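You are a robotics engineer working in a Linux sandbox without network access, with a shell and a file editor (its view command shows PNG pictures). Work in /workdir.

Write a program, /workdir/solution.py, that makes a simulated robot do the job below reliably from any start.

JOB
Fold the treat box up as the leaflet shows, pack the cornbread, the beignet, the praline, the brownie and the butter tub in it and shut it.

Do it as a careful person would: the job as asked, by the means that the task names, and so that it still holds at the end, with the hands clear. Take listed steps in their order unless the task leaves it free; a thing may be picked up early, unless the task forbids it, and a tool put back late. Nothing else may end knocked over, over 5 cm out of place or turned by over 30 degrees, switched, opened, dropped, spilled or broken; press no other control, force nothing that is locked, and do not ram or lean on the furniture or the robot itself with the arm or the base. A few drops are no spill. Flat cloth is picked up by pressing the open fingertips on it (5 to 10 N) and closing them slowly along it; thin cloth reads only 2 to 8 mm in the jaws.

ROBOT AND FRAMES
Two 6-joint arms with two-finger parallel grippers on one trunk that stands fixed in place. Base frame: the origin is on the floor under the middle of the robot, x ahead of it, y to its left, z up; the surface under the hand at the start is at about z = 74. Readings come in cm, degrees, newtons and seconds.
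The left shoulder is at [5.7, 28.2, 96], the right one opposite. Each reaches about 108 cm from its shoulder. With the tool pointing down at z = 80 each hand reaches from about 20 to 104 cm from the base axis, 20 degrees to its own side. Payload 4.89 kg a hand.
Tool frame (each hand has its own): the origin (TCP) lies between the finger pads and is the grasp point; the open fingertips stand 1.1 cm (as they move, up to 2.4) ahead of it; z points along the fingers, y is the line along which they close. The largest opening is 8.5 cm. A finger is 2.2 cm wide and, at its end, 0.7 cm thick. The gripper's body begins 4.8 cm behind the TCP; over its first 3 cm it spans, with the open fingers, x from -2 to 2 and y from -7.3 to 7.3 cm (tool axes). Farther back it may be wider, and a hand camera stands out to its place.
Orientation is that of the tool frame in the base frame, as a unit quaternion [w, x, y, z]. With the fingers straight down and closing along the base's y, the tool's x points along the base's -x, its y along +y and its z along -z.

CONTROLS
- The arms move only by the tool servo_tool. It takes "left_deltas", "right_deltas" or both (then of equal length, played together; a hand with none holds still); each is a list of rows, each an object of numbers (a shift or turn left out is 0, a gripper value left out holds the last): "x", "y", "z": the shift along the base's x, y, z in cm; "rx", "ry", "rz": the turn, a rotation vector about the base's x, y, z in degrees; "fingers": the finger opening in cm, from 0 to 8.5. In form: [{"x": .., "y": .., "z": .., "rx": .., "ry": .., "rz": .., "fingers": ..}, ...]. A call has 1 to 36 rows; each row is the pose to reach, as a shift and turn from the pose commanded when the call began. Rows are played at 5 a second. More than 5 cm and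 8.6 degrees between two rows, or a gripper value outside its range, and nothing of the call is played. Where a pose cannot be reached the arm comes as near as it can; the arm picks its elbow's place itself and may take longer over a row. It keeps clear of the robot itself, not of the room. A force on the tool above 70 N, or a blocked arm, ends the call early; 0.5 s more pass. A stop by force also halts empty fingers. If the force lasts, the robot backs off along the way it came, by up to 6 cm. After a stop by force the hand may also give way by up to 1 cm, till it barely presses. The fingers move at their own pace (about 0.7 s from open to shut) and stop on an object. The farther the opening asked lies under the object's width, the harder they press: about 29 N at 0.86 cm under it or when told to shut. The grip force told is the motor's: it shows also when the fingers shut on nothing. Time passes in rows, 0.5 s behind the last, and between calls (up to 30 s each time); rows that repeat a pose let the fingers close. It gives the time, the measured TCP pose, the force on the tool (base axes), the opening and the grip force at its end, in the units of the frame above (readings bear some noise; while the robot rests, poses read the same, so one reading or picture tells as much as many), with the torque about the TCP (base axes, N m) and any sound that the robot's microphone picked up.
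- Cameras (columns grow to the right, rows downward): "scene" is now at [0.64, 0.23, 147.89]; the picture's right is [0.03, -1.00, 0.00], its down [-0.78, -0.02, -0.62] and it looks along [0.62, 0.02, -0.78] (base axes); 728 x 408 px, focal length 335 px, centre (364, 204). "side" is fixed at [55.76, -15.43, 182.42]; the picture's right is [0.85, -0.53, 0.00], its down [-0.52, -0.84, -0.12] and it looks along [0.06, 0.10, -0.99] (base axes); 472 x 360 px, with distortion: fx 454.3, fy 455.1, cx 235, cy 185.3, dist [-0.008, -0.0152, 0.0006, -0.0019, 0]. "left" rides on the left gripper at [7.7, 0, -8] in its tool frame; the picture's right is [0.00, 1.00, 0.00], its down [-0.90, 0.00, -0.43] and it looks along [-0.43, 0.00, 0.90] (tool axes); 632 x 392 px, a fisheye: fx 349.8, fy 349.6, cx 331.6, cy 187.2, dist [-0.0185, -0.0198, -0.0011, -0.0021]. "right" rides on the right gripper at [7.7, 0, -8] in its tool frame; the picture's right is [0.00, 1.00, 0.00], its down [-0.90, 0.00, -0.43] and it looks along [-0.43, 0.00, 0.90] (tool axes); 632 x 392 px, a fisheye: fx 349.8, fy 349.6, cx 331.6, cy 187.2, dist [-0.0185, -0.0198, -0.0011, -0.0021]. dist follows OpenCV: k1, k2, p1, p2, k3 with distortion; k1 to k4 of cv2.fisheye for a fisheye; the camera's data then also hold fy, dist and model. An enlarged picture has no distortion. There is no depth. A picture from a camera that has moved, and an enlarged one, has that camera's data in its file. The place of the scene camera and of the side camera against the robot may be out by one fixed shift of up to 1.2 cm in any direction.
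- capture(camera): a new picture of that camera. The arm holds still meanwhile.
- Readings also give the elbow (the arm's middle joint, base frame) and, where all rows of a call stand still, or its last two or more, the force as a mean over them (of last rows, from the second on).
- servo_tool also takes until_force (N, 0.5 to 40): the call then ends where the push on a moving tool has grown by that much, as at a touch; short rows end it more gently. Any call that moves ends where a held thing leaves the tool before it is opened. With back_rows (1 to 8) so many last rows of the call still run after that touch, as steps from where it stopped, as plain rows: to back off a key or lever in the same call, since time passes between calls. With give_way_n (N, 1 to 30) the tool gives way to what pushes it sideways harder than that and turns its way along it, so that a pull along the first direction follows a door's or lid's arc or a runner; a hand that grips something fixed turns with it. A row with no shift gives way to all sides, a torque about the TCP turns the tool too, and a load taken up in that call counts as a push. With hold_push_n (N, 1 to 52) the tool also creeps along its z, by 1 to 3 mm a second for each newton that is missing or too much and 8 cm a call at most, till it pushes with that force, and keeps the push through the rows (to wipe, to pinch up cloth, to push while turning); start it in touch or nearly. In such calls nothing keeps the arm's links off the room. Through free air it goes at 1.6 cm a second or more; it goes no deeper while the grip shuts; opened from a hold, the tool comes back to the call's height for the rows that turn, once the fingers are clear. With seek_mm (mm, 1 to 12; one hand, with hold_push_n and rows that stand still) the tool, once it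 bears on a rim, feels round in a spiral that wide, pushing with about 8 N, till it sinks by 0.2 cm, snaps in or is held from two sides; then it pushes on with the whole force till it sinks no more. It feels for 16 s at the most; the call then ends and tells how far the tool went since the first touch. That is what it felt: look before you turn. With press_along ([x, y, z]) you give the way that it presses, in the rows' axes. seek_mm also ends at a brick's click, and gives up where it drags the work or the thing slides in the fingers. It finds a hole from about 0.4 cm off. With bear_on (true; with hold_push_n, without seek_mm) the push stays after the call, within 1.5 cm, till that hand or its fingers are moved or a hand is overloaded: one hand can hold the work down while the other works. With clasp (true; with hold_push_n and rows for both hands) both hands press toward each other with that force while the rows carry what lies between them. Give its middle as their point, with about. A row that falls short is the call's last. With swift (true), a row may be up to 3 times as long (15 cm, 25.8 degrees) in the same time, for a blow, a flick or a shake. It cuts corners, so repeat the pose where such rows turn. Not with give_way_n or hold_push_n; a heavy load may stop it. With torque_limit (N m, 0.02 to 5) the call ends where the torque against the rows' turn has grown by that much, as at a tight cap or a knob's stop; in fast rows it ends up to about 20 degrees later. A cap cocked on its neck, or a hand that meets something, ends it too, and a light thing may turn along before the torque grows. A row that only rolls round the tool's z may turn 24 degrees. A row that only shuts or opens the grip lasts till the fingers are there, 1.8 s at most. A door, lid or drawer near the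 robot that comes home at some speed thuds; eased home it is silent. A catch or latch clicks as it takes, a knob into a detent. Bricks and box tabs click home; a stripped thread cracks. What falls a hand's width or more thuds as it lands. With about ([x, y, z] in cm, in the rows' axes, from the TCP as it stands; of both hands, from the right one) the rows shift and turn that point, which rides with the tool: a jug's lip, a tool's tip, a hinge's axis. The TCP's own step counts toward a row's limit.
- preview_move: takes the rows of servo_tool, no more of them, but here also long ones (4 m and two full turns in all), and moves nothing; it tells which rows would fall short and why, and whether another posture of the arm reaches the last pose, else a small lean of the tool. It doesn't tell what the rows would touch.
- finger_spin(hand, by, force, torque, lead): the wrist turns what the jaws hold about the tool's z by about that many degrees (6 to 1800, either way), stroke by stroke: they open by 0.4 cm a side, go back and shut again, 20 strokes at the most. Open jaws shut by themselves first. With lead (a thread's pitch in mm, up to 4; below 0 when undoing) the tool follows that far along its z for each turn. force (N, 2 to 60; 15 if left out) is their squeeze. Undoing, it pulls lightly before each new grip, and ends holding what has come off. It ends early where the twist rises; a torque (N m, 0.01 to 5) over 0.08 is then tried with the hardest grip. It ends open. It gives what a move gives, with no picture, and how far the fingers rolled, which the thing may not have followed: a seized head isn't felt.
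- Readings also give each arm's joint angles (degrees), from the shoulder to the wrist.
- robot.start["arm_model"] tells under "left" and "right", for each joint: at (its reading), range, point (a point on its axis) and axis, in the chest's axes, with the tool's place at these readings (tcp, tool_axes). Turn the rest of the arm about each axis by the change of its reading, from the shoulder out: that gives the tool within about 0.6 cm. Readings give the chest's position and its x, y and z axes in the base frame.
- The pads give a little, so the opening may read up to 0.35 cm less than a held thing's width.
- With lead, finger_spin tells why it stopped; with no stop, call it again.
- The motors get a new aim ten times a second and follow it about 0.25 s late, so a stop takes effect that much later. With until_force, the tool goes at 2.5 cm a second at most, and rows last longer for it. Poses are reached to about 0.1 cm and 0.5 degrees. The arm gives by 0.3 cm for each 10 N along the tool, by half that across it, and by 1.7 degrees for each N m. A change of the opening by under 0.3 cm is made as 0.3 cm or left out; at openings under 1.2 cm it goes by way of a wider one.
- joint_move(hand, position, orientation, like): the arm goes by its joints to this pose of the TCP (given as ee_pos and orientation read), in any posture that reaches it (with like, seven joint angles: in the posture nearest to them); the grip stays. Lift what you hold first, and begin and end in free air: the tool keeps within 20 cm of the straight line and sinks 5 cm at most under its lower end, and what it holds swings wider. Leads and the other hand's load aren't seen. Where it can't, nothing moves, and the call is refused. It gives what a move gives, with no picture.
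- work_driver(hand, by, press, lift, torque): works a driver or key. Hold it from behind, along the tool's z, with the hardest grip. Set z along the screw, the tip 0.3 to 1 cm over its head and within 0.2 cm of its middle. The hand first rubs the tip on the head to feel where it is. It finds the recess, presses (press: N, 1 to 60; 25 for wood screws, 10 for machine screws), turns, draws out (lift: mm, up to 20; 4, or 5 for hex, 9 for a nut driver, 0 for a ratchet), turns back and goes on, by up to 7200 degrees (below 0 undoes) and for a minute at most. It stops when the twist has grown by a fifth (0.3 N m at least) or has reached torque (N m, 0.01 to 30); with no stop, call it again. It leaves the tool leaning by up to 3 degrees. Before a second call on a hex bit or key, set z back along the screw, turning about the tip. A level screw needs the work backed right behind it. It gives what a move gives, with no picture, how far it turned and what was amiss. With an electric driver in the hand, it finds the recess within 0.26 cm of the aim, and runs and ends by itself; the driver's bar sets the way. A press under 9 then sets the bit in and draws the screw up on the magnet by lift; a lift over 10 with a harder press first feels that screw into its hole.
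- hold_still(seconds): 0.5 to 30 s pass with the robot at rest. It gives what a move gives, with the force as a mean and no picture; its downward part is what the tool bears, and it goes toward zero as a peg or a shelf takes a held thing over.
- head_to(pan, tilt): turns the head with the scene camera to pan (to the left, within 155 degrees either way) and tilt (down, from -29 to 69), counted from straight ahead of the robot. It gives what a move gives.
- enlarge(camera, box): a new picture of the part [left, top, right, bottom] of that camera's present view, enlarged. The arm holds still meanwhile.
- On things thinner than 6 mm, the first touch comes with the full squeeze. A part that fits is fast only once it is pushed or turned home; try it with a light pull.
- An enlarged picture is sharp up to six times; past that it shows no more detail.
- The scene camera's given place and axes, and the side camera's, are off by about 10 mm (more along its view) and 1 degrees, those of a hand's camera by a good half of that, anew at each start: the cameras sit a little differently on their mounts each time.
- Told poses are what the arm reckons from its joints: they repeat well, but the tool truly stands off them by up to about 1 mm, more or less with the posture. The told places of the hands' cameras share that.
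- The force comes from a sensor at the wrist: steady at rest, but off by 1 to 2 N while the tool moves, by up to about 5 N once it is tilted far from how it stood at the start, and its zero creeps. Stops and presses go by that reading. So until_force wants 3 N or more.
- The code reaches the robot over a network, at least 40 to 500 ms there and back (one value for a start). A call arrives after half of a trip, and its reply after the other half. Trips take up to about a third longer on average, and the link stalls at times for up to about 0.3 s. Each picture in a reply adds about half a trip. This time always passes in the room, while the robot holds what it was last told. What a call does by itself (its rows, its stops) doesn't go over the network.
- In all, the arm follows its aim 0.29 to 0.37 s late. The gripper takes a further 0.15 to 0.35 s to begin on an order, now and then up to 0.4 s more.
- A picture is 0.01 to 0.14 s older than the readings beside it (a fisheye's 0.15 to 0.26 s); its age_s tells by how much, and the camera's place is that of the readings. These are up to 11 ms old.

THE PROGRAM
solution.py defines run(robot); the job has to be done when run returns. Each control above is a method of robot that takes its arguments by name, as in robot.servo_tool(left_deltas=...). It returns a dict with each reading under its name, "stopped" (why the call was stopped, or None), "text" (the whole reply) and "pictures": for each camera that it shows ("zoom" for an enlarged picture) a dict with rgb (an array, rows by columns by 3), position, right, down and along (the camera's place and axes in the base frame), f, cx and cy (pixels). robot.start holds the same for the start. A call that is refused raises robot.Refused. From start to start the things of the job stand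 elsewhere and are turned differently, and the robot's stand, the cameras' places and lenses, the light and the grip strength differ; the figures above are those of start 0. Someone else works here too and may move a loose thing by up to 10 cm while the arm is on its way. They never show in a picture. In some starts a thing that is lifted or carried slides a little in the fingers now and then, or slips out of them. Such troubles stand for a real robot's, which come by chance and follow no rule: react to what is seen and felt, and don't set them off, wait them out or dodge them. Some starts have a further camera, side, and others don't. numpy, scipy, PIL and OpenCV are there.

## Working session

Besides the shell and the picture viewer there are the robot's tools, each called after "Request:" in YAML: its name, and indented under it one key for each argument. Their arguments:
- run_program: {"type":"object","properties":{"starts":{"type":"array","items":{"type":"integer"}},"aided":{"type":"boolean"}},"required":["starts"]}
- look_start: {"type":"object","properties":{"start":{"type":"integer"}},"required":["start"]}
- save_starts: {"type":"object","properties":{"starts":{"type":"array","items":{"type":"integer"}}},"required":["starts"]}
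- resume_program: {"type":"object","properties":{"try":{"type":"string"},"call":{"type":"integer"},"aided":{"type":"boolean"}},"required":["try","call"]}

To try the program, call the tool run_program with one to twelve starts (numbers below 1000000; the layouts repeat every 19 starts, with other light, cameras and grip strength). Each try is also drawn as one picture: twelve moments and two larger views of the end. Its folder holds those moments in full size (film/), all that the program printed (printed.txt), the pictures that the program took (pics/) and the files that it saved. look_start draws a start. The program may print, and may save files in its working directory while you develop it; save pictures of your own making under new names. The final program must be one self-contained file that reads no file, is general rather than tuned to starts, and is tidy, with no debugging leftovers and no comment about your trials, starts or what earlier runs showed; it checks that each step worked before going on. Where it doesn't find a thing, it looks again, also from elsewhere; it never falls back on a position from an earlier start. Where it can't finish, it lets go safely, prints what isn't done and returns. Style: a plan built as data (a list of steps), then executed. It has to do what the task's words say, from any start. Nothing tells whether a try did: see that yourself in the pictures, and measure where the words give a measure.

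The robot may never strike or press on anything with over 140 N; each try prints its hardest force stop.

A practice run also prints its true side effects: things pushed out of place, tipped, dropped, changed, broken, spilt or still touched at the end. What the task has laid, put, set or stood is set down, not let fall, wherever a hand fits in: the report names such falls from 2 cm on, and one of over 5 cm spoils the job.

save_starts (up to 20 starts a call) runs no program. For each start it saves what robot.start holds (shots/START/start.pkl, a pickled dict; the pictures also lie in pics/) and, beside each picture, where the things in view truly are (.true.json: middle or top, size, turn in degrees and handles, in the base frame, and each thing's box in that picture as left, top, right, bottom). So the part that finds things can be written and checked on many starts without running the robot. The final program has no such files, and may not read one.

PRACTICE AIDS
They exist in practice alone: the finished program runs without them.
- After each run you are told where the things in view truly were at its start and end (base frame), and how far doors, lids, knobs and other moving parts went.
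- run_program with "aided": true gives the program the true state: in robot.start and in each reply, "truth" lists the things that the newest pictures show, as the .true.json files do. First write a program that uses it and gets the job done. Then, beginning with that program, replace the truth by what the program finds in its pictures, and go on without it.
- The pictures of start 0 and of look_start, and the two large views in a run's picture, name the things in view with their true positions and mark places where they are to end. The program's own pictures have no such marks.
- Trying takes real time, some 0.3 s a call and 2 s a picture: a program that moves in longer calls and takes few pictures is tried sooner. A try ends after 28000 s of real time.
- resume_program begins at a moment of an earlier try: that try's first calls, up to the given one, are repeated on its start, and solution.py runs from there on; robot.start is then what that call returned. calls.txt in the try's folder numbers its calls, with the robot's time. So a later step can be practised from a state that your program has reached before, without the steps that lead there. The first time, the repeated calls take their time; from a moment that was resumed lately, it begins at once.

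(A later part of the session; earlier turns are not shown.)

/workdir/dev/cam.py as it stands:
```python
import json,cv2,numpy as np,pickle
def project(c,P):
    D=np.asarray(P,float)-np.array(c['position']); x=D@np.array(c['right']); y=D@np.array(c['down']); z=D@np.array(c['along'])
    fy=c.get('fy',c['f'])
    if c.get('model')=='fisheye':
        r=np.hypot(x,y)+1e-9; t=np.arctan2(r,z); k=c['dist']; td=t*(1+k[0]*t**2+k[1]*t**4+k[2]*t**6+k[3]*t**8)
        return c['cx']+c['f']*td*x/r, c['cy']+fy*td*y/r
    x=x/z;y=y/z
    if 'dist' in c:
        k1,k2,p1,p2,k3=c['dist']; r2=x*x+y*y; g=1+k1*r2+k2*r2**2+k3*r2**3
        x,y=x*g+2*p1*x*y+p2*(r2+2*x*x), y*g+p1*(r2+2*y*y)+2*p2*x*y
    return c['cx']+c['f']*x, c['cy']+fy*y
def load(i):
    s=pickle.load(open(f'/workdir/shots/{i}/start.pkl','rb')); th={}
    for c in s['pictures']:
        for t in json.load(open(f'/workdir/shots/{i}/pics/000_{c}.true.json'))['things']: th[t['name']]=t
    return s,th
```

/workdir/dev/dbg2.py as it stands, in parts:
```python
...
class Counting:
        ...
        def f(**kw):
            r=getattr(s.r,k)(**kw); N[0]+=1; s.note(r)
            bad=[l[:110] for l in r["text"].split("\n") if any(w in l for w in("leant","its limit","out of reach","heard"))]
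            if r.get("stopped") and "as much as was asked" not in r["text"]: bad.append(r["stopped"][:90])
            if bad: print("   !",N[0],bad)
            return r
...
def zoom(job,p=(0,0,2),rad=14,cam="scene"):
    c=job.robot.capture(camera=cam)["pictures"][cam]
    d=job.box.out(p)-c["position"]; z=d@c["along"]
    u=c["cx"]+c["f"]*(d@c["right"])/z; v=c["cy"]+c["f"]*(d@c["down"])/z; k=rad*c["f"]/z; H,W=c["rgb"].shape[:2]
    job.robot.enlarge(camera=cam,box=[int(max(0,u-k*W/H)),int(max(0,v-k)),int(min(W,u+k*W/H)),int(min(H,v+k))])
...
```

```bash
cd /workdir; cat src/e_steps.py
```

```text
# ---------------------------------------------------------------- the steps

class Step:
    """A step of the plan: attempt() acts, and review() looks at what came of it and tells whether it is done."""

    name = ""

    def attempt(self, job):
        raise NotImplementedError

    def review(self, job):
        raise NotImplementedError


class Survey(Step):
    name = "find the table, the cutting board and the blank"

    def __init__(self):
        self.glances, self.found = [None, (-20, 55), (20, 55)], False

    def attempt(self, job):
        glance = self.glances.pop(0)
        if glance:
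            job.arms.play(rows_through({hand: [pose, raised(pose, 5)] for hand, pose in job.arms.told.items()}))
            job.robot.head_to(pan=glance[0], tilt=glance[1])
        scene = job.picture("scene")
        job.room = Room(find_table(scene))
        job.box = find_box(scene, job.room.table, {})
        pictures = []
        for hand, ends in (("right", (-20, 10)), ("left", (10, -20))):
            for y, turn, distances in ((ends[0], 0, (31, 25)), (ends[1], 0, (31, 25)), (-6, 80, (36, 30)), (ends[0], -80, (22, 26))):
                pictures += job.look(**{hand: views(hand, job.box.out((0, y, 0)), turn, distances)})
        first = pictures[0]
        box, _ = search(first, first.card * 1.0 - first.blue, card_faces({}), job.box, 8, range(-8, 9, 2))
        box = refine(first, first.border(first.warm, first.card, first.blue), card_faces({}), box)
        outline = Outline(pictures + [scene], job.room.table, box, {})
        job.box = outline.calibrate(box)
        job.room = Room(find_table(scene))
        job.board = find_board(scene, job.room.table)
        self.found = outline.match(job.box, {}) > 0.7

    def review(self, job):
        return self.found


class Slide(Step):
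    """Slides the box to a place beside the cutting board where both arms have room for the folds that follow."""

    beside = 0

    def __init__(self, folds):
        self.folds, self.goal = folds, None

    def best_place(self, job):
        table = job.room.table
        board_edge = table.into(job.board.out(BOARD[0]))[:, 1].min()
        tried = []
        for depth, yaw, farther in ((17, 0, 0), (17, -10, 0), (19, 0, 0), (15.5, -10, 0), (17, 0, 5), (16.5, -20, 0), (19, 10, 0),
                                    (19, -10, 5), (21, 0, 0)):
            trial = copy(job)
            trial.box = moved(table, (depth, min(board_edge, -17) - self.beside - farther - 0.12 * abs(yaw), yaw))
            room = ENOUGH
            for fold in self.folds:
                room = min(room, fold.stance(trial).room)
                trial.angles = {**trial.angles, **fold.outcome}
            tried.append((room, trial.box))
            if room > 1:
                break
        return max(tried, key=lambda place: place[0])[1]

    def attempt(self, job):
        self.goal = self.goal or self.best_place(job)

        def room(choice):
            hand, grip = choice
            poses = [raised(grip(frame), up) for frame in (job.box, self.goal) for up in (0, 7)]
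            return min(job.room_for(hand, poses)[0], 2 * ENOUGH)

        choice = max(product(HANDS, self.grips()), key=room)
        if room(choice) < 0:
            raise NoWay("no hand reaches the box")
        hand, grip = choice
        job.travel_alone(hand, [raised(grip(frame), 7) for frame in (job.box, self.goal)])
        self.slide(job, hand, grip)

    def review(self, job):
        job.inspect()
        return bool(self.goal) and np.linalg.norm(job.box.origin - self.goal.origin) < 1.5 and abs(wrap(job.box.yaw - self.goal.yaw)) < 4


class SlideBlank(Slide):
    name, beside = "slide the blank to where both hands reach it", 22.5

    def grips(self):
        return [lambda frame, camera=camera, lean=lean: frame.tip((0, -6, CARD + 1.1 * sin(lean)), tool(camera, camera, lean), 8.5)
                for lean, camera in product((0, 15), (180, 90, -90, 0))]

    def slide(self, job, hand, grip):
        job.holder = hand
        job.touch_down(hand, grip(job.box))
        job.arms.move(hand, [job.arms.told[hand]], dwell=2, hold_push_n=10, press_along=[0, 0, -1])
        end = grip(self.goal)
        job.arms.move(hand, [raised(end, job.arms.told[hand].p[2] - end.p[2])], step=0.8, turn=2.5, dwell=1,
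                      hold_push_n=10, press_along=[0, 0, -1])
        job.box = self.goal


class SlideTray(Slide):
    name, beside = "slide the tray up to the cutting board", 12

    def grips(self):
        return [lambda frame, camera=camera, lean=lean: frame.tip((0, 7.22, 2.6), tool(camera, 180, lean), 2.6)
                for lean, camera in product((0, 15, -15), (0, 180))]

    def slide(self, job, hand, grip):
        job.confirm_box()
        job.arms.move(hand, [grip(job.box), grip(job.box)._replace(w=0.0)], step=2, dwell=4)
        job.arms.move(hand, [grip(self.goal)._replace(w=0.0)], step=1.5, turn=4, dwell=1)
        job.box = self.goal
        job.arms.move(hand, [grip(job.box)], dwell=4)
        job.arms.move(hand, [raised(grip(job.box), 7)], step=2)


def pressing(job, spots):
    """Ways to press two fingertips side by side on the flat card at one of these spots."""
    poses = [job.box.tip((*spot, CARD + 1.1 * sin(lean)), tool(toward + flip, toward, lean), 2.4)
             for spot, toward, (lean, flip) in product(spots, range(0, 360, 30), ((12, 0), (25, 0), (25, 180), (38, 180)))]
    return [Way(None, [raised(pose, 7), pose], 0) for pose in poses]


def pressing_front_wall(job, x=0.0):
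    poses = [job.box.tip((x, 8.0, 5.45), tool(camera, 90, 25), 2.4) for camera in (90, -90)]
    return [Way(None, [raised(pose, 7), pose], 0) for pose in poses]


class Fold(Step):
    """A step in which one hand holds the box down and the other works on it.

    The outcome gives the angles at which creases are due to rest after it, and accepted their bounds.
    """

    outcome, accepted, passes = {}, {}, ({},)

    def stance(self, job):
        return job.best_stance(self.works(job), self.holds(job), job.card(*self.passes))

    def attempt(self, job):
        stance = self.stance(job)
        if stance.room < -0.5:
            raise NoWay("no room for both hands")
        job.travel(**{stance.hand: stance.work.poses[0], OTHER[stance.hand]: stance.hold.poses[0]})
        job.hold_down(OTHER[stance.hand], stance.hold.poses[1])
        job.confirm_box()
        self.work(job, stance.hand, stance.work.at)
        job.angles.update(self.outcome)

    def review(self, job):
        job.inspect(list(self.outcome))
        return all(least <= job.angles[name] <= most for name, (least, most) in self.accepted.items())


class EdgeLift(Fold):
    """A fold that begins by lifting a flat panel with the friction of shut fingers on its free edge.

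    The poses are functions of (outward, height), counted from the panel's crease.
    """

    panel, length = "", 0.0

    def edge_pushes(self, job, offsets):
        """The fingers lean in over the card, so that their leading edge is the lowest; they straighten up as they go."""
        out = vec(*PANELS[self.panel].out, 0)
        inward = heading(-out)
        for offset, flip, last in product(offsets, (0, 180), (5, -8)):
            def at(outward, height, done=0.0, offset=offset, flip=flip, last=last):
                point = vec(*PANELS[self.panel].hinge, height) + offset * np.cross(Z, out) + outward * out
                return job.box.tip(point, tool(inward + flip, inward, 13 + (last - 13) * done), 0.0, (-1.1 if flip else 1.1, 0, 0))
            yield at, 0.3 * (last < 0)

    def feel_table(self, arms, hand, at):
        """Lowers the fingers outside the edge; returns the height at which they graze the table, and the idle force."""
        outside = self.length + 0.7
        arms.move(hand, [at(outside, 2), at(outside, 0.6)], dwell=2)
        idle = arms.force(hand)
        if not arms.move(hand, [at(outside, -0.5)], step=0.12, until_force=3):
            return -0.3, idle
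        return (arms.told[hand].p - at(0, 0).p)[2] + 0.03 * ((arms.force(hand) - idle)[2] - 0.8), idle

    def bear_on_edge(self, arms, hand, at, height, idle):
        """Creeps up to the edge till the fingers bear on it with about 7 N; returns how far out they are then."""
        outward, edge = unit(at(1, 0).p - at(0, 0).p), self.length
        arms.move(hand, [at(edge + 0.6, height), at(edge, height)], step=0.3, dwell=2)
        while edge > self.length - 1.2:
            push = (arms.force(hand) - idle) @ outward
            if push > 6:
                return edge
            edge -= np.clip((7.5 - push) * 0.045, 0.08, 0.3)
            arms.move(hand, [at(edge, height)], dwell=2)
        return None

    def lift(self, arms, hand, at, path, ajar):
        """Pries the panel up a little, so that it stays ajar, then leads its edge along a path from where it lay."""
        length = self.length
        if ajar:
            return arms.move(hand, [at(length + 0.7, 0.6)] + [at(length - 0.3 + out, up - 0.4) for out, up in path])
        for _ in range(4):
            height, idle = self.feel_table(arms, hand, at)
            edge = self.bear_on_edge(arms, hand, at, height, idle)
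            if edge is not None:
                rises = vec(0.07, 0.17, 0.35, 0.55, 0.78, 1, 1) * 1.15 * np.sqrt(length)
                pry = [at(edge - length + np.sqrt(length ** 2 - rise ** 2), height + rise) for rise in rises]
                arms.move(hand, pry + [at(length + 0.6, up) for up in (0.8 * rises[-1], 0.9, height + 0.2)])
                edge = self.bear_on_edge(arms, hand, at, height + 0.2, idle)
            if edge is not None:
                arms.move(hand, [at(edge + out, up - 0.4) for out, up in path], dwell=2)
                if np.linalg.norm(arms.force(hand) - idle) > 1.3:
                    return
            arms.move(hand, [raised(arms.told[hand], 1), at(length + 0.7, 4)])
        raise Trouble("the card's edge slips off the fingers")


class Crease(EdgeLift):
    """Lifts a flat panel and pushes it over well past where it is to stay, since it springs back."""

    def __init__(self, panel, length, final, accepted, offsets, spots):
        self.name = f"fold up the {panel}"
        self.panel, self.length, self.final, self.offsets, self.spots = panel, length, final, offsets, spots
        self.outcome = {panel: 0.57 * final, **{name: -20 for name in PANELS if "ear" in name and PANELS[name].parent == panel}}
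        self.accepted = {panel: accepted}
        self.passes = [{panel: angle} for angle in (100, 125, final)]

    def over(self, at, angles):
        radius = 0.76 * self.length
        return [at(radius * cos(a) + 0.09 * sin(a), 0.1 + radius * sin(a) - 0.09 * cos(a), min(1, (a - 55) / 70)) for a in angles]

    def works(self, job):
        return [Way(at, [at(self.length + 0.8, 8), at(self.length + 0.8, 0), *self.over(at, (90, self.final))], handicap)
                for at, handicap in self.edge_pushes(job, self.offsets)]

    def holds(self, job):
        return pressing(job, self.spots)

    def work(self, job, hand, at):
        arms, length, final = job.arms, self.length, self.final
        arc = [(length * (cos(a) - 1), length * sin(a)) for a in (10, 16, 23, 31, 39, 47, 55)]
        self.lift(arms, hand, at, arc, job.angles.get(self.panel, 0) > 18)
        arms.move(hand, self.over(at, [*np.arange(72, final - 18, 12), *np.linspace(final - 14, final, 5)]), dwell=2)
        arms.wait(5)
        arms.move(hand, self.over(at, (0.79 * final, 0.58 * final)) + [at(length * cos(0.56 * final) + 0.7, length + 2.5, 0.6)])


def fold_side(side):
    inward = -2 if side == "far" else 2
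    return Crease(f"{side} side", WALL, 162, (78, 125), (-4.5, 4.5, 0), [(inward, -4), (inward, 4)])


def fold_wing(side):
    inward = -2 if side == "far" else 2
    return Crease(f"{side} wing", 4.8, 170, (88, 125), (0, -2, 2), [(inward, y) for y in (-17, -20, -23)])


def fold_flap():
    return Crease("flap", 4.6, 108, (48, 80), (0, -4, 4), [(0, y) for y in (-15, -17, -19)])


class FoldEar(Fold):
    """Takes an ear loosely between the fingers, holds it nearly flat against its side and sets the side upright."""

    def __init__(self, side, end):
        panel = f"{side} {end} ear"
        self.name = f"fold in the {panel}"
        self.sx, self.sy = (1 if side == "far" else -1), (1 if end == "front" else -1)
        self.outcome, self.accepted = {panel: 88, f"{side} side": 90}, {panel: (55, 125), f"{side} side": (75, 110)}

    def works(self, job):
        ways = []
        for flip, lean in product((0, 180), (0, -12, 12)):
            def at(angle, up=0.0, w=0.7, flip=flip, lean=lean):
                ear = vec(-self.sx * sin(angle), self.sy * cos(angle), 0)
                return job.box.tip(vec(8.6 * self.sx, 7.23 * self.sy, 3.2 + up) + 4.7 * ear,
                                   turned(lean * np.cross(Z, ear)) @ tool(heading(ear) + flip), w)
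            ways.append(Way(at, [at(-10, 6, 5), at(-10, 0, 5), at(50), at(100), at(160), self.beside(job, at, 11.3, 4.2)], abs(lean) / 40))
        return ways

    def beside(self, job, at, x, z):
        return job.box.tip((self.sx * x, 5.5 * self.sy, z), job.box.R.T @ at(88).R, 0.7)

    def holds(self, job):
        sx, sy = self.sx, self.sy
        return pressing(job, [(0, -2 * sy), (0, -4 * sy), (-3 * sx, -2 * sy), (-4 * sx, 0)] + [(0, -11)] * (sy > 0))

    def work(self, job, hand, at):
        arms = job.arms
        arms.move(hand, [at(-10, 2, 5), at(-10, 0, 5), at(-10)], dwell=4)
        arms.move(hand, [at(a) for a in np.linspace(-2.5, 160, 22)], dwell=2)
        arms.wait(6)
        arms.move(hand, [at(a) for a in np.linspace(152.5, 90, 9)] + [at(90, 2), at(90, 4.5)], dwell=1)
        arms.move(hand, [self.beside(job, at, 11.3, z) for z in (7.5, 4.2)], dwell=1)
        arms.move(hand, [self.beside(job, at, 9.62, 4.2)], step=0.5, dwell=2)
        arms.move(hand, [self.beside(job, at, 10.6, z) for z in (4.4, 9)])


def pressing_back_ears(job):
    """The fingers lean over the back ears on their way to the base, which keeps the sides upright."""
    return pressing(job, [(0, -4), (0, -3), (0, -2)])


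class RaiseFront(EdgeLift):
    """Lifts the front strip by its end and pushes it up, so that it stays standing."""

    name, panel, length = "fold up the front wall", "inner wall", 5.22
    outcome, accepted = {"front wall": 48, "wall top": 14, "inner wall": 12}, {"front wall": (30, 100)}

    @staticmethod
    def curl_point(wall, curl, along):
        """(y, z) of the point of the inner wall's outer face that lies so far from its crease."""
        top = min(0.78 * curl, 90)
        return folded("inner wall", (0, 13.35 + along, 0), {"front wall": wall, "wall top": top, "inner wall": curl - top})[1:]

    def pushes(self, at):
        return [at(*self.curl_point(wall, curl, 4.1) - (13.35, 0), (wall - 40) / 40) for wall, curl in ((48, 62), (62, 60), (75, 58))]

    def works(self, job):
        return [Way(at, [at(6, 8), at(6, 0), *self.pushes(at)], handicap) for at, handicap in self.edge_pushes(job, (0,))]

    def holds(self, job):
        return pressing_back_ears(job)

    def work(self, job, hand, at):
        path = [self.curl_point(wall, curl, 5.22) - (18.57, 0.2)
                for wall, curl in ((0, 12), (2, 17), (5, 23), (10, 30), (15, 39), (21, 47), (28, 54), (36, 60))]
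        self.lift(job.arms, hand, at, path, job.angles.get("front wall", 0) > 8)
        job.arms.move(hand, self.pushes(at), step=1, dwell=5)
        job.arms.move(hand, [at(2.5, 8.5, 0.8), at(4, 13, 0.8)])


class TuckFront(Fold):
    """Rolls the inner wall over the ears with one finger and pinches it home against the front wall."""

    name = "roll the inner wall over the ears"
    outcome, accepted = {"front wall": 90, "wall top": 90, "inner wall": 90}, {"front wall": (80, 100)}
    # (y of the inner finger, height, opening)
    PUSH = [(18, 7, 4.6), (13.5, 7.6, 4.6), (10, 8.4, 4.6), (7, 8.6, 4.6)]
    ROLL = [(5.2, 7.8, 4.6), (4.3, 6.6, 4.5), (4, 5.6, 4.3), (4, 4.8, 3.9), (4.1, 3.3, 3.6)]
    PINCH = [(4.5, 2.2, 3.15), (5.0, 1.6, 2.6), (5.5, 1.6, 2.1), (6.0, 1.7, 1.6), (6.5, 1.85, 1.1), (7.22, 2.0, 0)]

    def __init__(self):
        self.pinched = False

    def works(self, job):
        ways = []
        for camera, aside in product((0, 180), (0, -10, 10)):
            def at(y, z, w, camera=camera, aside=aside):
                return job.box.tip((0, y + w / 2, z), tool(camera, 0, aside), w)
            ways.append(Way(at, [at(18, 14, 4.6)] + [at(*p) for p in self.PUSH[::3] + self.ROLL[2:3] + self.PINCH[-1:]], abs(aside) / 40))
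        return ways

    def holds(self, job):
        return pressing_back_ears(job)

    def work(self, job, hand, at):
        arms = job.arms
        arms.move(hand, [at(*p) for p in self.PUSH], step=1.5)
        arms.move(hand, [at(*p) for p in self.ROLL], step=0.4)
        for p in self.PINCH:
            arms.move(hand, [at(*p)], step=0.4, dwell=2)
            if arms.force(hand)[2] > 15:
                break
        arms.move(hand, [arms.told[hand]], dwell=5)
        self.pinched = arms.pose(hand).w < 1.0
        arms.move(hand, [at(5.9, 2, 2.6)], dwell=4)
        arms.move(hand, [at(5.9, 9, 2.6)], step=2)

    def review(self, job):
        return super().review(job) and self.pinched


class LockFront(Step):
    """Presses on the front wall till the inner wall's two tabs have clicked into their slots."""

    name = "press the tabs home"

    def __init__(self):
        self.presses = [((0,), 24), ((4.7, -4.7), 24), ((0, 4.7, -4.7), 34)]

    def attempt(self, job):
        spots, force = self.presses.pop(0)
        for x in spots:
            if job.arms.clicks < 2:
                hand, way = max(product(HANDS, pressing_front_wall(job, x)),
                                key=lambda choice: min(job.room_for(choice[0], choice[1].poses)[0], ENOUGH))
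                job.travel_alone(hand, way.poses)
                job.hold_down(hand, way.poses[1], force)
                job.arms.wait(2)
                job.let_go()

    def review(self, job):
        job.inspect()
        return job.arms.clicks >= 2


class LiftLid(Fold):
    """Takes the lid by its upright flap and bends it up, so that it stays off the table."""

    name = "lift the lid off the table"
    outcome = {"back wall": 12, "lid": 15}
    # (back wall, lid, flap)
    SHAPES = [(0, 0, 64), (1, 8, 65), (3, 16, 66), (7, 23, 67), (14, 28, 68), (26, 31, 68)]

    def works(self, job):
        ways = []
        for camera in (0, 180):
            def at(wall, lid, flap, w=0.0, along=1.8, camera=camera):
                point = folded("flap", (0, -27.07 - along, CARD / 2), {"back wall": wall, "lid": lid, "flap": flap})
                return job.box.tip(point, tool(camera, 90, wall + lid + flap - 90), w)
            ways.append(Way(at, [at(*self.lies(job), 3.5, 9)] + [at(*shape) for shape in self.SHAPES[::2] + self.SHAPES[-1:]], 0))
        return ways

    @staticmethod
    def lies(job):
        return job.angles.get("back wall", 0), job.angles.get("lid", 0), 64

    def holds(self, job):
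        return pressing_front_wall(job)

    def work(self, job, hand, at):
        arms, first = job.arms, self.lies(job)
        arms.move(hand, [at(*first, 3.5), at(*first)], step=2, dwell=5)
        arms.move(hand, [at(*shape) for shape in self.SHAPES if sum(shape) > sum(first) + 4], step=1.5, dwell=10)
        arms.move(hand, [at(12, 17, 64), at(12, 17, 64, 3.5)], step=2, dwell=4)
        arms.move(hand, [at(12, 17, 64, 3.5, 9)], step=2)

    def review(self, job):
        return super().review(job) and folded("lid", (0, -27.07, 0), job.angles)[2] > 4.5


class RaiseLid(Fold):
    """Pushes the lid on from behind with shut fingers till the back wall stands."""

    name = "fold up the back wall"
    outcome, accepted = {"back wall": 45, "lid": 25}, {"back wall": (28, 100)}
    # (back wall, lid, how far from the lid's end the fingers touch it)
    PATH = [(15, 17, 4.5), (28, 18, 4), (42, 19, 3.5), (58, 20, 3), (74, 21, 3), (90, 27, 3), (90, 38, 3), (90, 48, 3)]

    def works(self, job):
        ways = []
        for camera, lean in product((-90, 0, 180), (30, 20)):
            def at(wall, lid, inside=3.0, off=0.0, camera=camera, lean=lean):
                corner = folded("lid", (0, -27.07, 0), {"back wall": wall, "lid": lid})
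                slope = max(wall + lid, 90 - lean)
                point = corner + inside * vec(0, cos(slope), -sin(slope)) - off * vec(0, sin(slope), cos(slope))
                return job.box.tip(point, tool(camera, -90, lean), 0.0, tool(camera).T @ Y * (1.1, 0.7, 0))
            ways.append(Way(at, [at(8, 12, -8, 4), at(8, 12, 4.5, 1.5)] + [at(*p) for p in self.PATH[1::2]], (30 - lean) / 30))
        return ways

    def holds(self, job):
        return pressing_front_wall(job)

    def work(self, job, hand, at):
        arms = job.arms
        arms.move(hand, [at(8, 12, 4.5, 1.5)], step=2)
        arms.move(hand, [at(*p) for p in self.PATH], step=1.5, dwell=1)
        arms.wait(5)
        arms.move(hand, [at(88, 32), at(65, 28), at(45, 22), at(35, 18, 3, 1), at(35, 18, -6, 2)], step=2)


class ShutLid(Fold):
    """One open hand pushes the lid over and backs the box; the other bends the flap in and presses the lid home."""

    name = "shut the lid"
    outcome = {"back wall": 88, "lid": 91, "flap": 88, "far wing": 92, "near wing": 92}
    accepted = {"back wall": (80, 100), "flap": (70, 125), "far wing": (78, 125), "near wing": (78, 125)}
    # (back wall, lid) and (lid, flap)
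    OVER = [(35, 22, 5), (45, 26), (60, 28), (75, 30), (90, 33), (90, 42), (90, 50)]
    TUCK = [(62, 66), (63, 78), (64, 90), (66, 102), (71, 105), (76, 105)]

    @staticmethod
    def on_flap(job, lid, flap, off=0.0):
        point = folded("flap", (0, -27.07 - 2.9, -off), {"back wall": 90, "lid": lid, "flap": flap})
        return job.box.tip(point, tool(90, 90, 15), 0.0, (-1.1, 0, 0))

    @staticmethod
    def on_lid(job, lid, off=0.0):
        point = folded("lid", (0, -12.87 - 11.5, -off), {"back wall": 90, "lid": lid})
        return job.box.tip(point, tool(90, 90, 15), 0.0, (1.1 if lid > 75 else 0, 0, 0))

    def works(self, job):
        ways = []
        for camera in (0, 180):
            def at(wall, lid, back=0.0, camera=camera):
                point = folded("lid", (0, -12.87 - 7.7, 0), {"back wall": wall, "lid": lid}) - back * Y
                return job.box.tip(point, tool(camera, -90, 38), 8.5, tool(camera).T @ Y * 4.25)
            ways.append(Way(at, [raised(at(35, 22, 7), 12)] + [at(*shape) for shape in self.OVER[::2] + [(90, 58)]], 0))
        return ways

    def holds(self, job):
        way = pressing_front_wall(job)[0]
        return [way._replace(poses=way.poses + [self.on_flap(job, 58, 60, 2), self.on_lid(job, 74, 2), self.on_lid(job, 90)])]

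    def work(self, job, hand, at):
        arms, helper = job.arms, OTHER[hand]
        arms.move(hand, [at(*shape) for shape in self.OVER], step=2, dwell=1)
        job.holder = None
        arms.move(helper, [raised(arms.told[helper], 1.5), self.on_flap(job, 70, 40, 3)], step=1.5, dwell=2)
        arms.take_as_told(helper)
        arms.move(hand, [at(90, 58, -0.3)], step=0.6, dwell=1)
        arms.move(helper, [self.on_flap(job, 58, 60, 2), self.on_flap(job, 58, 62)], step=1.5)
        for shape in self.TUCK:
            arms.move(helper, [self.on_flap(job, *shape)], step=0.4, dwell=1)
        clear = [self.on_flap(job, 76, 105, 1.5), raised(self.on_flap(job, 76, 105, 2), 5), self.on_lid(job, 74, 2)]
        arms.move(helper, clear, step=1.5, dwell=1)
        arms.move(helper, [self.on_lid(job, lid) for lid in (76, 83, 90.5)], step=0.5, dwell=1)
        arms.wait(4)
        arms.move(helper, [self.on_lid(job, 90, off) for off in (2, 12)])
        arms.move(hand, [at(90, 58, 2), raised(at(90, 58, 4), 10)])

    def review(self, job):
        return super().review(job) and job.angles["back wall"] + job.angles["lid"] > 173
```

```bash
cd /workdir; cat src/f_pack.py src/g_plan.py; cat dev/fake2.py dev/st.py; ls runs | tail -8
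```

```text
Grasp = namedtuple("Grasp", "score hand turn lean opening slot_turn")


class Pack(Step):
    """Lifts a food with a light grip and sets it down in its slot in the box."""

    GRIP_HEIGHT, HOVER, CARRY = 0.75, 2.6, 7.0

    def __init__(self, item):
        self.name, self.item, self.food = f"pack the {item}", item, FOODS[item]

    def find(self, job):
        """Looks for the foods that are not yet packed: on the cutting board first, then on either side of it."""
        table, names = job.room.table, [name for name in FOODS if name not in job.packed]

        def allowed(points):
            x, y, _ = np.moveaxis(job.box.into(points), -1, 0)
            return (np.abs(table.into(points)[..., 0] - 11) < 11.5) & ((np.abs(x) > 10) | (np.abs(y + 5) > 14))

        job.foods = {}
        for along, turn in ((0, 0), (-10, 45), (10, -45)):
            point = job.board.origin + table.R @ vec(0, along, 0)
            picture, = job.look(left=views("left", point, turn, (28, 24)))
            for name, lump in find_foods(picture, names, job.board, allowed).items():
                job.foods[name], _ = fit_food(picture, FOODS[name], self.resting(job, lump), 1)
            if self.item in job.foods:
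                return
        raise Trouble(f"the {self.item} is not in view")

    @staticmethod
    def resting(job, point, yaw=0.0):
        """The frame of a food at this point, on the cutting board or else on the table."""
        on_board = (np.abs(job.board.into(point)[:2]) < BOARD[0][:, :2].max(0)).all()
        return Frame((*point[:2], TABLE_HEIGHT + BOARD_HEIGHT * on_board), yaw)

    def at_food(self, job, grasp, up=0.0, w=None):
        w = grasp.opening if w is None else w
        return job.foods[self.item].tip((0, 0, self.GRIP_HEIGHT + up), tool(grasp.turn, grasp.turn, grasp.lean), w)

    def at_slot(self, job, grasp, up=0.0, w=None):
        w = self.food.width if w is None else w
        return job.box.tip((*self.food.slot[:2], CARD + self.GRIP_HEIGHT + up), tool(grasp.slot_turn, grasp.slot_turn, grasp.lean), w)

    def best_grasp(self, job):
        """The grasp that leaves most room for the fingers between the foods, and for the arm."""
        place, food, card = job.foods[self.item], self.food, job.card()
        others = np.vstack([job.box.out(along_outline([(*corner, 0) for corner in PANELS["base"].outline], 0.5))] +
                           [frame.out(along_outline(food_faces(FOODS[name])[3], 0.5))
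                            for name, frame in job.foods.items() if name != self.item])
        grasps = []
        for turn, lean in product(range(0, 360, 90 if food.squareness > 2 else 15), (0, 12, -12, 22, -22)):
            across, along, _ = moved(place, (0, 0, turn)).into(others).T
            beside = np.abs(across - 1.2 * sin(lean)) < 1.5 + 1.2 * abs(sin(lean))
            spare = np.min(np.abs(along[beside]), initial=9) - food.width / 2 - 0.85
            for hand, slot_turn in product(HANDS, (food.slot[2] + 90, food.slot[2] - 90)):
                grasp = Grasp(0, hand, turn, lean, food.width + np.clip(spare, 0.7, 1.8), slot_turn)
                poses = [at(job, grasp, up) for at in (self.at_food, self.at_slot) for up in (0, self.CARRY)]
                room, balls = job.room_for(hand, poses)
                if balls is not None:
                    room = min(room, gap(arm_balls(hand, poses[2])[:HAND_BALLS], card) + 1.0)
                    swing = abs(arm_joints(hand, poses[0])[0][5] - arm_joints(hand, poses[2])[0][5])
                    grasps.append(grasp._replace(score=min(room, 1.2, 2 * spare - 0.8) - abs(lean) / 60 - swing / 900))
        grasp = max(grasps, default=None, key=lambda grasp: grasp.score)
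        if grasp is None or grasp.score < -1:
            raise NoWay(f"no room to take the {self.item}")
        return grasp

    def hover(self, job):
        """Brings a hand just over the food, following it if it has been moved; returns the grasp."""
        for _ in range(4):
            if self.item not in job.foods:
                self.find(job)
            grasp, thought = self.best_grasp(job), job.foods[self.item]
            job.travel_alone(grasp.hand, [self.at_food(job, grasp, self.CARRY), self.at_slot(job, grasp, self.CARRY)])
            job.arms.move(grasp.hand, [self.at_food(job, grasp, self.HOVER)], step=2, dwell=3)
            place, seen = fit_food(job.picture(grasp.hand), self.food, thought, 1.5)
            turn = wrap(place.yaw - thought.yaw, 90) if self.food.squareness > 2 else 0
            if seen > 0.5 and np.linalg.norm(place.origin - thought.origin) < 0.6 and abs(turn) < 12:
                job.foods[self.item] = Frame(place.origin, thought.yaw + turn)
                return grasp
            job.arms.move(grasp.hand, [self.at_food(job, grasp, self.CARRY)])
            job.foods = {}
        raise Trouble(f"the {self.item} does not lie where it was seen")

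    def grip(self, job, grasp):
        """Closes the fingers a little further each time, till they hold without denting; returns their opening."""
        arms, hand, w = job.arms, grasp.hand, self.food.width - 0.25
        while w > self.food.width - 1.0:
            arms.move(hand, [self.at_food(job, grasp, 0, w + 0.55)], dwell=3)
            arms.move(hand, [self.at_food(job, grasp, 0, w)], dwell=4)
            force = np.median([arms.reply[hand + "_finger_force"]] + [arms.wait(0.5)[hand + "_finger_force"] for _ in range(2)])
            if force > 2:
                return w
            w -= 0.11
        arms.move(hand, [self.at_food(job, grasp)], dwell=3)
        raise Trouble(f"the fingers do not feel the {self.item}")

    def attempt(self, job):
        arms, grasp = job.arms, self.hover(job)
        hand = grasp.hand
        try:
            arms.move(hand, [self.at_food(job, grasp, self.HOVER)], dwell=1)
            if arms.move(hand, [self.at_food(job, grasp)], step=0.3, until_force=3):
                raise Trouble(f"the fingers came down on something by the {self.item}")
            w = self.grip(job, grasp)
            arms.carrying = True
            arms.move(hand, [self.at_food(job, grasp, up, w) for up in (0.5, 1.5, self.CARRY)], step=2)
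            job.travel(**{hand: self.at_slot(job, grasp, self.CARRY, w)})
            arms.move(hand, [self.at_slot(job, grasp, 3, w)], step=1.5, dwell=1)
            held = arms.reply[hand + "_finger_force"] > 0.8
            arms.move(hand, [self.at_slot(job, grasp, 0, w)], step=0.3, dwell=1, until_force=3.5)
        finally:
            arms.carrying = False
            del job.foods[self.item]
        up = (arms.told[hand].p - self.at_slot(job, grasp, 0, w).p)[2]
        arms.move(hand, [self.at_slot(job, grasp, up, self.food.width + 0.6)], dwell=4)
        arms.move(hand, [self.at_slot(job, grasp, self.CARRY, self.food.width + 0.6)], step=1.5)
        if held:
            job.packed.append(self.item)

    def review(self, job):
        return self.item in job.packed


# ---------------------------------------------------------------- the plan

ATTEMPTS = 3


def make_plan():
    tray = [fold_side("far"), fold_side("near"),
            *(FoldEar(side, end) for end in ("back", "front") for side in ("near", "far")),
            RaiseFront(), TuckFront()]
    lid = [fold_wing("far"), fold_wing("near"), fold_flap(), LiftLid(), RaiseLid()]
    shut = ShutLid()
    return [Survey(), SlideBlank(tray), *tray, LockFront(), SlideTray(lid + [shut]), *lid, *map(Pack, FOODS), shut]


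def survives(job, action):
    """What an action returns; where it runs into trouble, the hands back off and None is returned."""
    try:
        return action(job)
    except (Trouble, job.robot.Refused) as trouble:
        print(f"  {trouble}")
    try:
        job.back_off()
    except (Trouble, job.robot.Refused) as trouble:
        print(f"  the hands could not back off: {trouble}")
    return None


def carry_out(job, step):
    for _ in range(ATTEMPTS):
        survives(job, step.attempt)
        if survives(job, step.review):
            return True
    return False


def run(robot):
    job, plan = Job(robot), make_plan()
    for index, step in enumerate(plan):
        print(step.name)
        if not carry_out(job, step):
            survives(job, Job.back_off)
            print("Not done: " + "; ".join(left.name for left in plan[index:]))
            return
    print("The box is folded, packed and shut.")
"dry run without physics or pictures"
import sys,json,time,io,contextlib; sys.path.insert(0,'/workdir/dev')
from cam import load
import os; os.chdir('/tmp')
exec(open('/workdir/solution.py').read())
L=pickle.load(open('/workdir/dev/layouts.pkl','rb')); CUR={}
class Fake:
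    Refused=RuntimeError
    def __init__(s,i):
        st,th=load(i); s.start=dict(st); s.t=0; CUR.update(i=i,th=th)
        s.P={h:(vec(*st[h+'_ee_pos']),DOWN,8.5) for h in HANDS}
    def rep(s,stop=None):
        r=dict(s.start); r['t']=s.t; r['text']='as much as was asked' if stop else ''; r['stopped']=stop
        for h,(p,R,w) in s.P.items():
            q=Rotation.from_matrix(R).as_quat(); r[h+'_ee_pos']=p; r[h+'_orientation']=[q[3],*q[:3]]; r[h+'_grip_width']=w; r[h+'_finger_force']=3
        return r
    def servo_tool(s,**kw):
        touch=kw.get('until_force')==4
        for h in HANDS:
            rows=kw.get(h+'_deltas')
            if not rows: continue
            A=np.array([[r[k] for k in('x','y','z','rx','ry','rz')] for r in rows]); A=np.vstack([np.zeros(6),A])
            assert len(rows)<=36 and np.linalg.norm(np.diff(A[:,:3],axis=0),axis=1).max()<=5.0
            Rs=Rotation.from_rotvec(np.radians(A[:,3:])); assert np.degrees((Rs[1:]*Rs[:-1].inv()).magnitude()).max()<=8.6
            f=0.6 if touch else 1
            p,R,w=s.P[h]; s.P[h]=(p+f*A[-1,:3],turned(f*A[-1,3:])@R,rows[-1]['fingers']); n=len(rows)
        s.t+=n*.2+.9
        return s.rep('touch' if touch else None)
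    def capture(s,**kw): s.t+=.5; return s.rep()
    def hold_still(s,seconds): s.t+=seconds+.3; return s.rep()
    enlarge=head_to=capture
class Outline:
    def __init__(s,*a): pass
    def match(s,*a): LASTM[:]=1,999; return 1
    def calibrate(s,b): return b
    def fit(s,b,a,u): return b,a
class Pic:
    card=blue=warm=0; border=lambda *a:0
Job.picture=lambda s,c:Pic()
find_table=lambda p:Frame(*L[CUR['i']]['table']); find_box=lambda *a:Frame(*L[CUR['i']]['box']); find_board=lambda *a:Frame(*L[CUR['i']]['board'])
search=lambda p,v,f,a,*k:(a,0); refine=lambda p,r,f,a:a
find_foods=lambda p,names,*a:{n:vec(*CUR['th'][n]['centre']) for n in names}
def fit_food(p,food,a,r):
    t=CUR['th'][[n for n in FOODS if FOODS[n] is food][0]]; return Frame(a.origin,t['yaw']),1
EdgeLift.bear_on_edge=lambda s,*a:s.length-0.3
K=[0]
def _f(s,h): K[0]+=1; return vec(0,0,5.0)
Arms.force=_f
EdgeLift.feel_table=lambda s,*a:(0.0,vec(0,0,0))
wrapm(LockFront,'attempt',lambda r,s,job:setattr(job.arms,'clicks',2))
zoom=lambda *a:0
def one(i):
    t=time.time(); SEEN.clear(); N[0]=0; b=io.StringIO()
    with contextlib.redirect_stdout(b): run(Fake(i))
    out=[]; 
    for l in b.getvalue().splitlines():
        if l[0].isdigit(): step=l.split()[0]
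        elif not any(w in l for w in('saw','survey','grip')) or len(sys.argv)>2:
            if 'hover' in l and 'score1.' in l and 'lean0' in l: continue
            out.append(step+':'+' '.join(l.split()))
    return f"L{i} cpu{time.time()-t:.0f} calls{N[0]} "+' | '.join(out)
from multiprocessing import Pool
with Pool(2) as p:
    for r in p.imap(one,eval(sys.argv[1])): print(r,flush=True)
"load a saved job state offline"
import glob,os,sys
_d=os.getcwd(); exec(''.join(open(f).read() for f in sorted(glob.glob('/workdir/src/[a-g]_*.py')))+open('/workdir/dev/dbg2.py').read())
class R0: start={f'{h}_{k}':v for h in HANDS for k,v in(('orientation',[0,0,1,0]),('ee_pos',[50,0,100]),('grip_width',8))}
def state(run,i):
    first,n,d,told,c=pickle.load(open(glob.glob(f'/workdir/runs/{run}/state{i}.pkl')[0],'rb')); job=Job(R0); job.__dict__.update(unpack(d)); job.arms.told=unpack(told); return job,make_plan()[i]
048_start3
048_start5
049_start5
050_start5
051_start3
052_start3
053_start3
054_start3
```

View /workdir/start0/pics/000_scene.png

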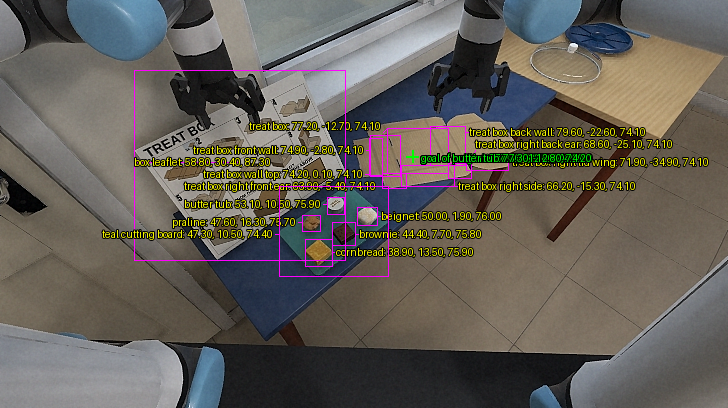

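```bash
cd /workdir; ls pics | head -40; ls dev; ls runs | head -20; ls runs/048_start5; cat runs/048_start5/printed.txt
```

```text
a_core.py
b_skills.py
b_skills_v1.py
cam.py
data.py
dbg.py
dbg2.py
e1.py
e10.py
e2.py
e3.py
e4.py
e5.py
e6.py
e7.py
e8.py
e9.py
fake.py
fake2.py
feas.py
geo.py
kin.py
layouts.pkl
lib0.py
meet.pkl
mk.sh
mk2.sh
mont.py
ops0.py
p1.py
probe.pkl
rect.py
st.py
t.py
top.py
x1.py
002_start0
003_start9
004_start9
005_start9
006_start9
007_start3
008_start5
009_start5
010_start5
011_start5
012_start9
013_start9
014_start5
015_start24
015_start5
016_start5
017_start5
018_start5
019_start5
020_start5
calls.txt
film
film.png
pics
printed.txt
solution.py
state0.pkl
state1.pkl
state10.pkl
state11.pkl
state12.pkl
state13.pkl
state14.pkl
state15.pkl
state16.pkl
state17.pkl
state18.pkl
state19.pkl
state2.pkl
state20.pkl
state21.pkl
state22.pkl
state3.pkl
state4.pkl
state5.pkl
state6.pkl
state7.pkl
state8.pkl
state9.pkl
0 find the table, the cutting board  #0 t0
   survey [-0.06 -0.06]-0.4 m0.99 box [ 20.63 -43.21] -2 board [ 0.54 -0.19]-0.5
1 slide the blank to where both hand #25 t36
   goal [ 17.   -41.77] 0
   saw [-0.08 -0.03]-0.6 m0.83/801
2 fold up the far side #35 t58
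   saw [-0.01 -0.07]-0.1 m0.85/875 fs93/92 ffe-32/-32 fbe-32/-32
3 fold up the near side #57 t100
   ! 77 ['stopped in row 3 (right hand): the held thing left the tool; the commanded pose is now the']
   saw [-0.04 -0.02]-0.5 m0.91/935 ns92 nfe-30/-30 nbe-29
4 fold in the near back ear #82 t148
   saw [-0.08 -0.08]-0.6 m0.90/929 ns91 nbe88/92
5 fold in the far back ear #100 t191
   confirm m0.69/821 [-0.08 -0.08]-0.6
   saw [-0.08 -0.07]-0.6 m0.90/878 fs92 fbe92/90
6 fold in the near front ear #119 t236
   saw [-0.01 -0.08]-0.5 m0.90/818 ns91 nfe88/92
7 fold in the far front ear #137 t278
   saw [-0.1  -0.14]-0.5 m0.91/727 fs92 ffe88/89
8 fold up the front wall #156 t324
  the card's edge slips off the fingers
   ! 203 ['stopped in row 3 (right hand): the held thing left the tool; the commanded pose is now the']
   saw [-0.03 -0.18]-0.1 m0.91/703 fw20/16 wt4/19 iw18/8
   saw [-0.11 -0.19]-0.1 m0.91/705 fw40/39 wt14/20 iw12/8
9 roll the inner wall over the ears #222 t427
   ! 231 ['stopped in row 5 (left hand): the held thing left the tool; the commanded pose is now the ']
   ! 236 ['stopped in row 3 (left hand): the held thing left the tool; the commanded pose is now the ']
   saw [-0.03 -0.18]-0.2 m0.85/854 fw88/90 wt73/88 iw94/92
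10 press the tabs home #246 t473
   ! 250 ['heard: click, click']
   saw [-0.03 -0.11]-0.2 m0.84/863 wt73/88
11 slide the tray up to the cutting b #256 t491
   goal [ 17.   -31.27] 0
   saw [-0.07 -0.11]-0.4 m0.87/905 wt73/88
12 fold up the far wing #267 t512
   saw [-0.05 -0.05]+0.1 m0.87/888 wt73/88 fw101/100
13 fold up the near wing #289 t556
   ! 309 ['stopped in row 3 (left hand): the held thing left the tool; the commanded pose is now the ']
   saw [-0.07 -0.13]+0.3 m0.85/926 wt73/88 nw99
14 fold up the flap #314 t599
   ! 332 ['stopped in row 3 (left hand): the held thing left the tool; the commanded pose is now the ']
   saw [-0.02 -0.12]+0.3 m0.85/936 wt73/88 flap62
15 lift the lid off the table #337 t641
   saw [-0.04 -0.01]+0.3 m0.86/897 wt72/89 bw4 lid12/14
   saw [-0.1  -0.11]+0.3 m0.86/897 wt72/89 bw5 lid13/14
16 fold up the back wall #367 t699
   saw [-0.17 -0.06]+0.3 m0.77/916 wt72/89 bw42 lid24/23 flap43/61
17 pack the cornbread #382 t733
   hover [ 0.15 -0.05]-0.1 left score1.1 turn90 lean0 open6.4
   grip 4.35 reads 4.49 4.0N
   put [0.12 0.1  1.3 ] tilt 0 age 0
18 pack the beignet #400 t764
   hover [ 0.07 -0.04]-2.8 left score0.9 turn90 lean0 open6.5
   grip 4.23 reads 4.32 4.5N
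   put [-0.38  0.22  1.4 ] tilt 0 age 0
19 pack the praline #423 t800
   hover [-0.11 -0.07]-2.0 left score1.1 turn0 lean0 open6.1
   grip 4.05 reads 4.12 4.8N
   put [0.1  0.06 1.1 ] tilt 0 age 0
20 pack the brownie #438 t826
   hover [0.2  0.03]-0.4 left score1.1 turn180 lean0 open6.0
   grip 3.84 reads 3.80 2.1N
   put [-0.    0.07  1.2 ] tilt 0 age 0
21 pack the butter tub #457 t860
   hover [ 0.09 -0.01]+0.6 right score1.0 turn15 lean0 open6.3
   grip 4.25 reads 4.49 5.7N
   put [0.05 0.11 1.3 ] tilt 0 age 0
22 shut the lid #472 t889
   saw [-0.16 -0.08]-0.6 m0.80/962 wt72/89 bw87/88 lid91/93 flap88/87 fw92/100 nw80
ALL DONE t943
```

```bash
cd /workdir; ls pics | wc -l; ls -la pics | head; ls runs/002_start0/pics | head -20; ls /tmp/*.png 2>/dev/null | head -50
```

```text
0
total 8
drwxr-xr-x 2 agent agent 4096 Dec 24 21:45 .
drwxr-xr-x 8 agent agent 4096 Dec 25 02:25 ..
000_left.json
000_left.png
000_right.json
000_right.png
000_scene.json
000_scene.png
000_side.json
000_side.png
001_zoom.json
001_zoom.png
002_zoom.json
002_zoom.png
003_zoom.json
003_zoom.png
004_zoom.json
004_zoom.png
005_zoom.json
005_zoom.png
006_zoom.json
006_zoom.png
/tmp/a.png
/tmp/b.png
/tmp/m0.png
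/tmp/m1.png
```

```bash
cd /workdir; cat dev/mont.py; python3 -c "
from PIL import Image
import glob
fs=sorted(glob.glob('runs/002_start0/pics/*zoom.png')); print([(f[-12:],Image.open(f).size) for f in fs])
"
```

```text
import sys,glob
from PIL import Image, ImageDraw
d=sorted(glob.glob('/workdir/runs/*'))[-1] if sys.argv[1]=='last' else glob.glob(f'/workdir/runs/{sys.argv[1]}*')[0]
pat=sys.argv[2]; cols=int(sys.argv[3]); 
fs=sorted(glob.glob(f'{d}/pics/*{pat}.png')); fs=[f for f in fs if '/000_' not in f]
if len(sys.argv)>4: fs=eval('fs['+sys.argv[4]+']')
sc=float(sys.argv[5]) if len(sys.argv)>5 else 1
ims=[Image.open(f) for f in fs]; ims=[i.resize((int(i.width*sc),int(i.height*sc)),Image.LANCZOS) for i in ims]
w=max(i.width for i in ims);h=max(i.height for i in ims)
W=Image.new('RGB',(w*cols,h*((len(ims)+cols-1)//cols)))
for j,im in enumerate(ims):
    ImageDraw.Draw(im).text((3,3),fs[j].split('/')[-1],fill=(255,255,0)); W.paste(im,((j%cols)*w,(j//cols)*h))
W.save('/tmp/a.png'); print(d,len(fs),W.size)
[('001_zoom.png', (728, 408)), ('002_zoom.png', (728, 408)), ('003_zoom.png', (632, 632)), ('004_zoom.png', (632, 632)), ('005_zoom.png', (632, 632)), ('006_zoom.png', (632, 632)), ('007_zoom.png', (632, 632)), ('008_zoom.png', (472, 357)), ('009_zoom.png', (472, 357)), ('010_zoom.png', (632, 632))]
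```

View /workdir/runs/002_start0/pics/001_zoom.png

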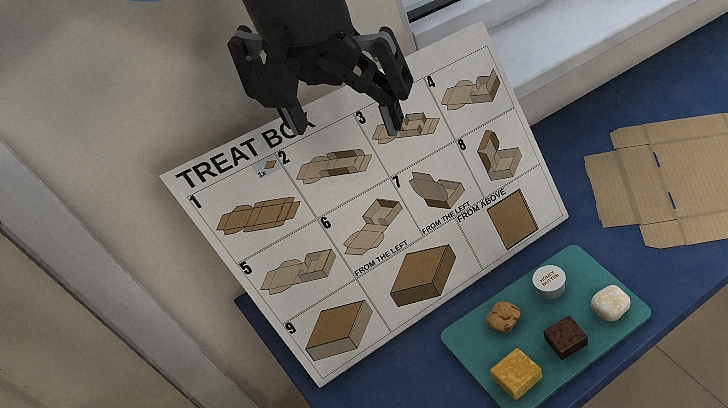

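```bash
cd /workdir; python3 dev/mont.py 002_start0 zoom 3 "2:7" 0.8
```

```text
/workdir/runs/002_start0 5 (1515, 1010)
```

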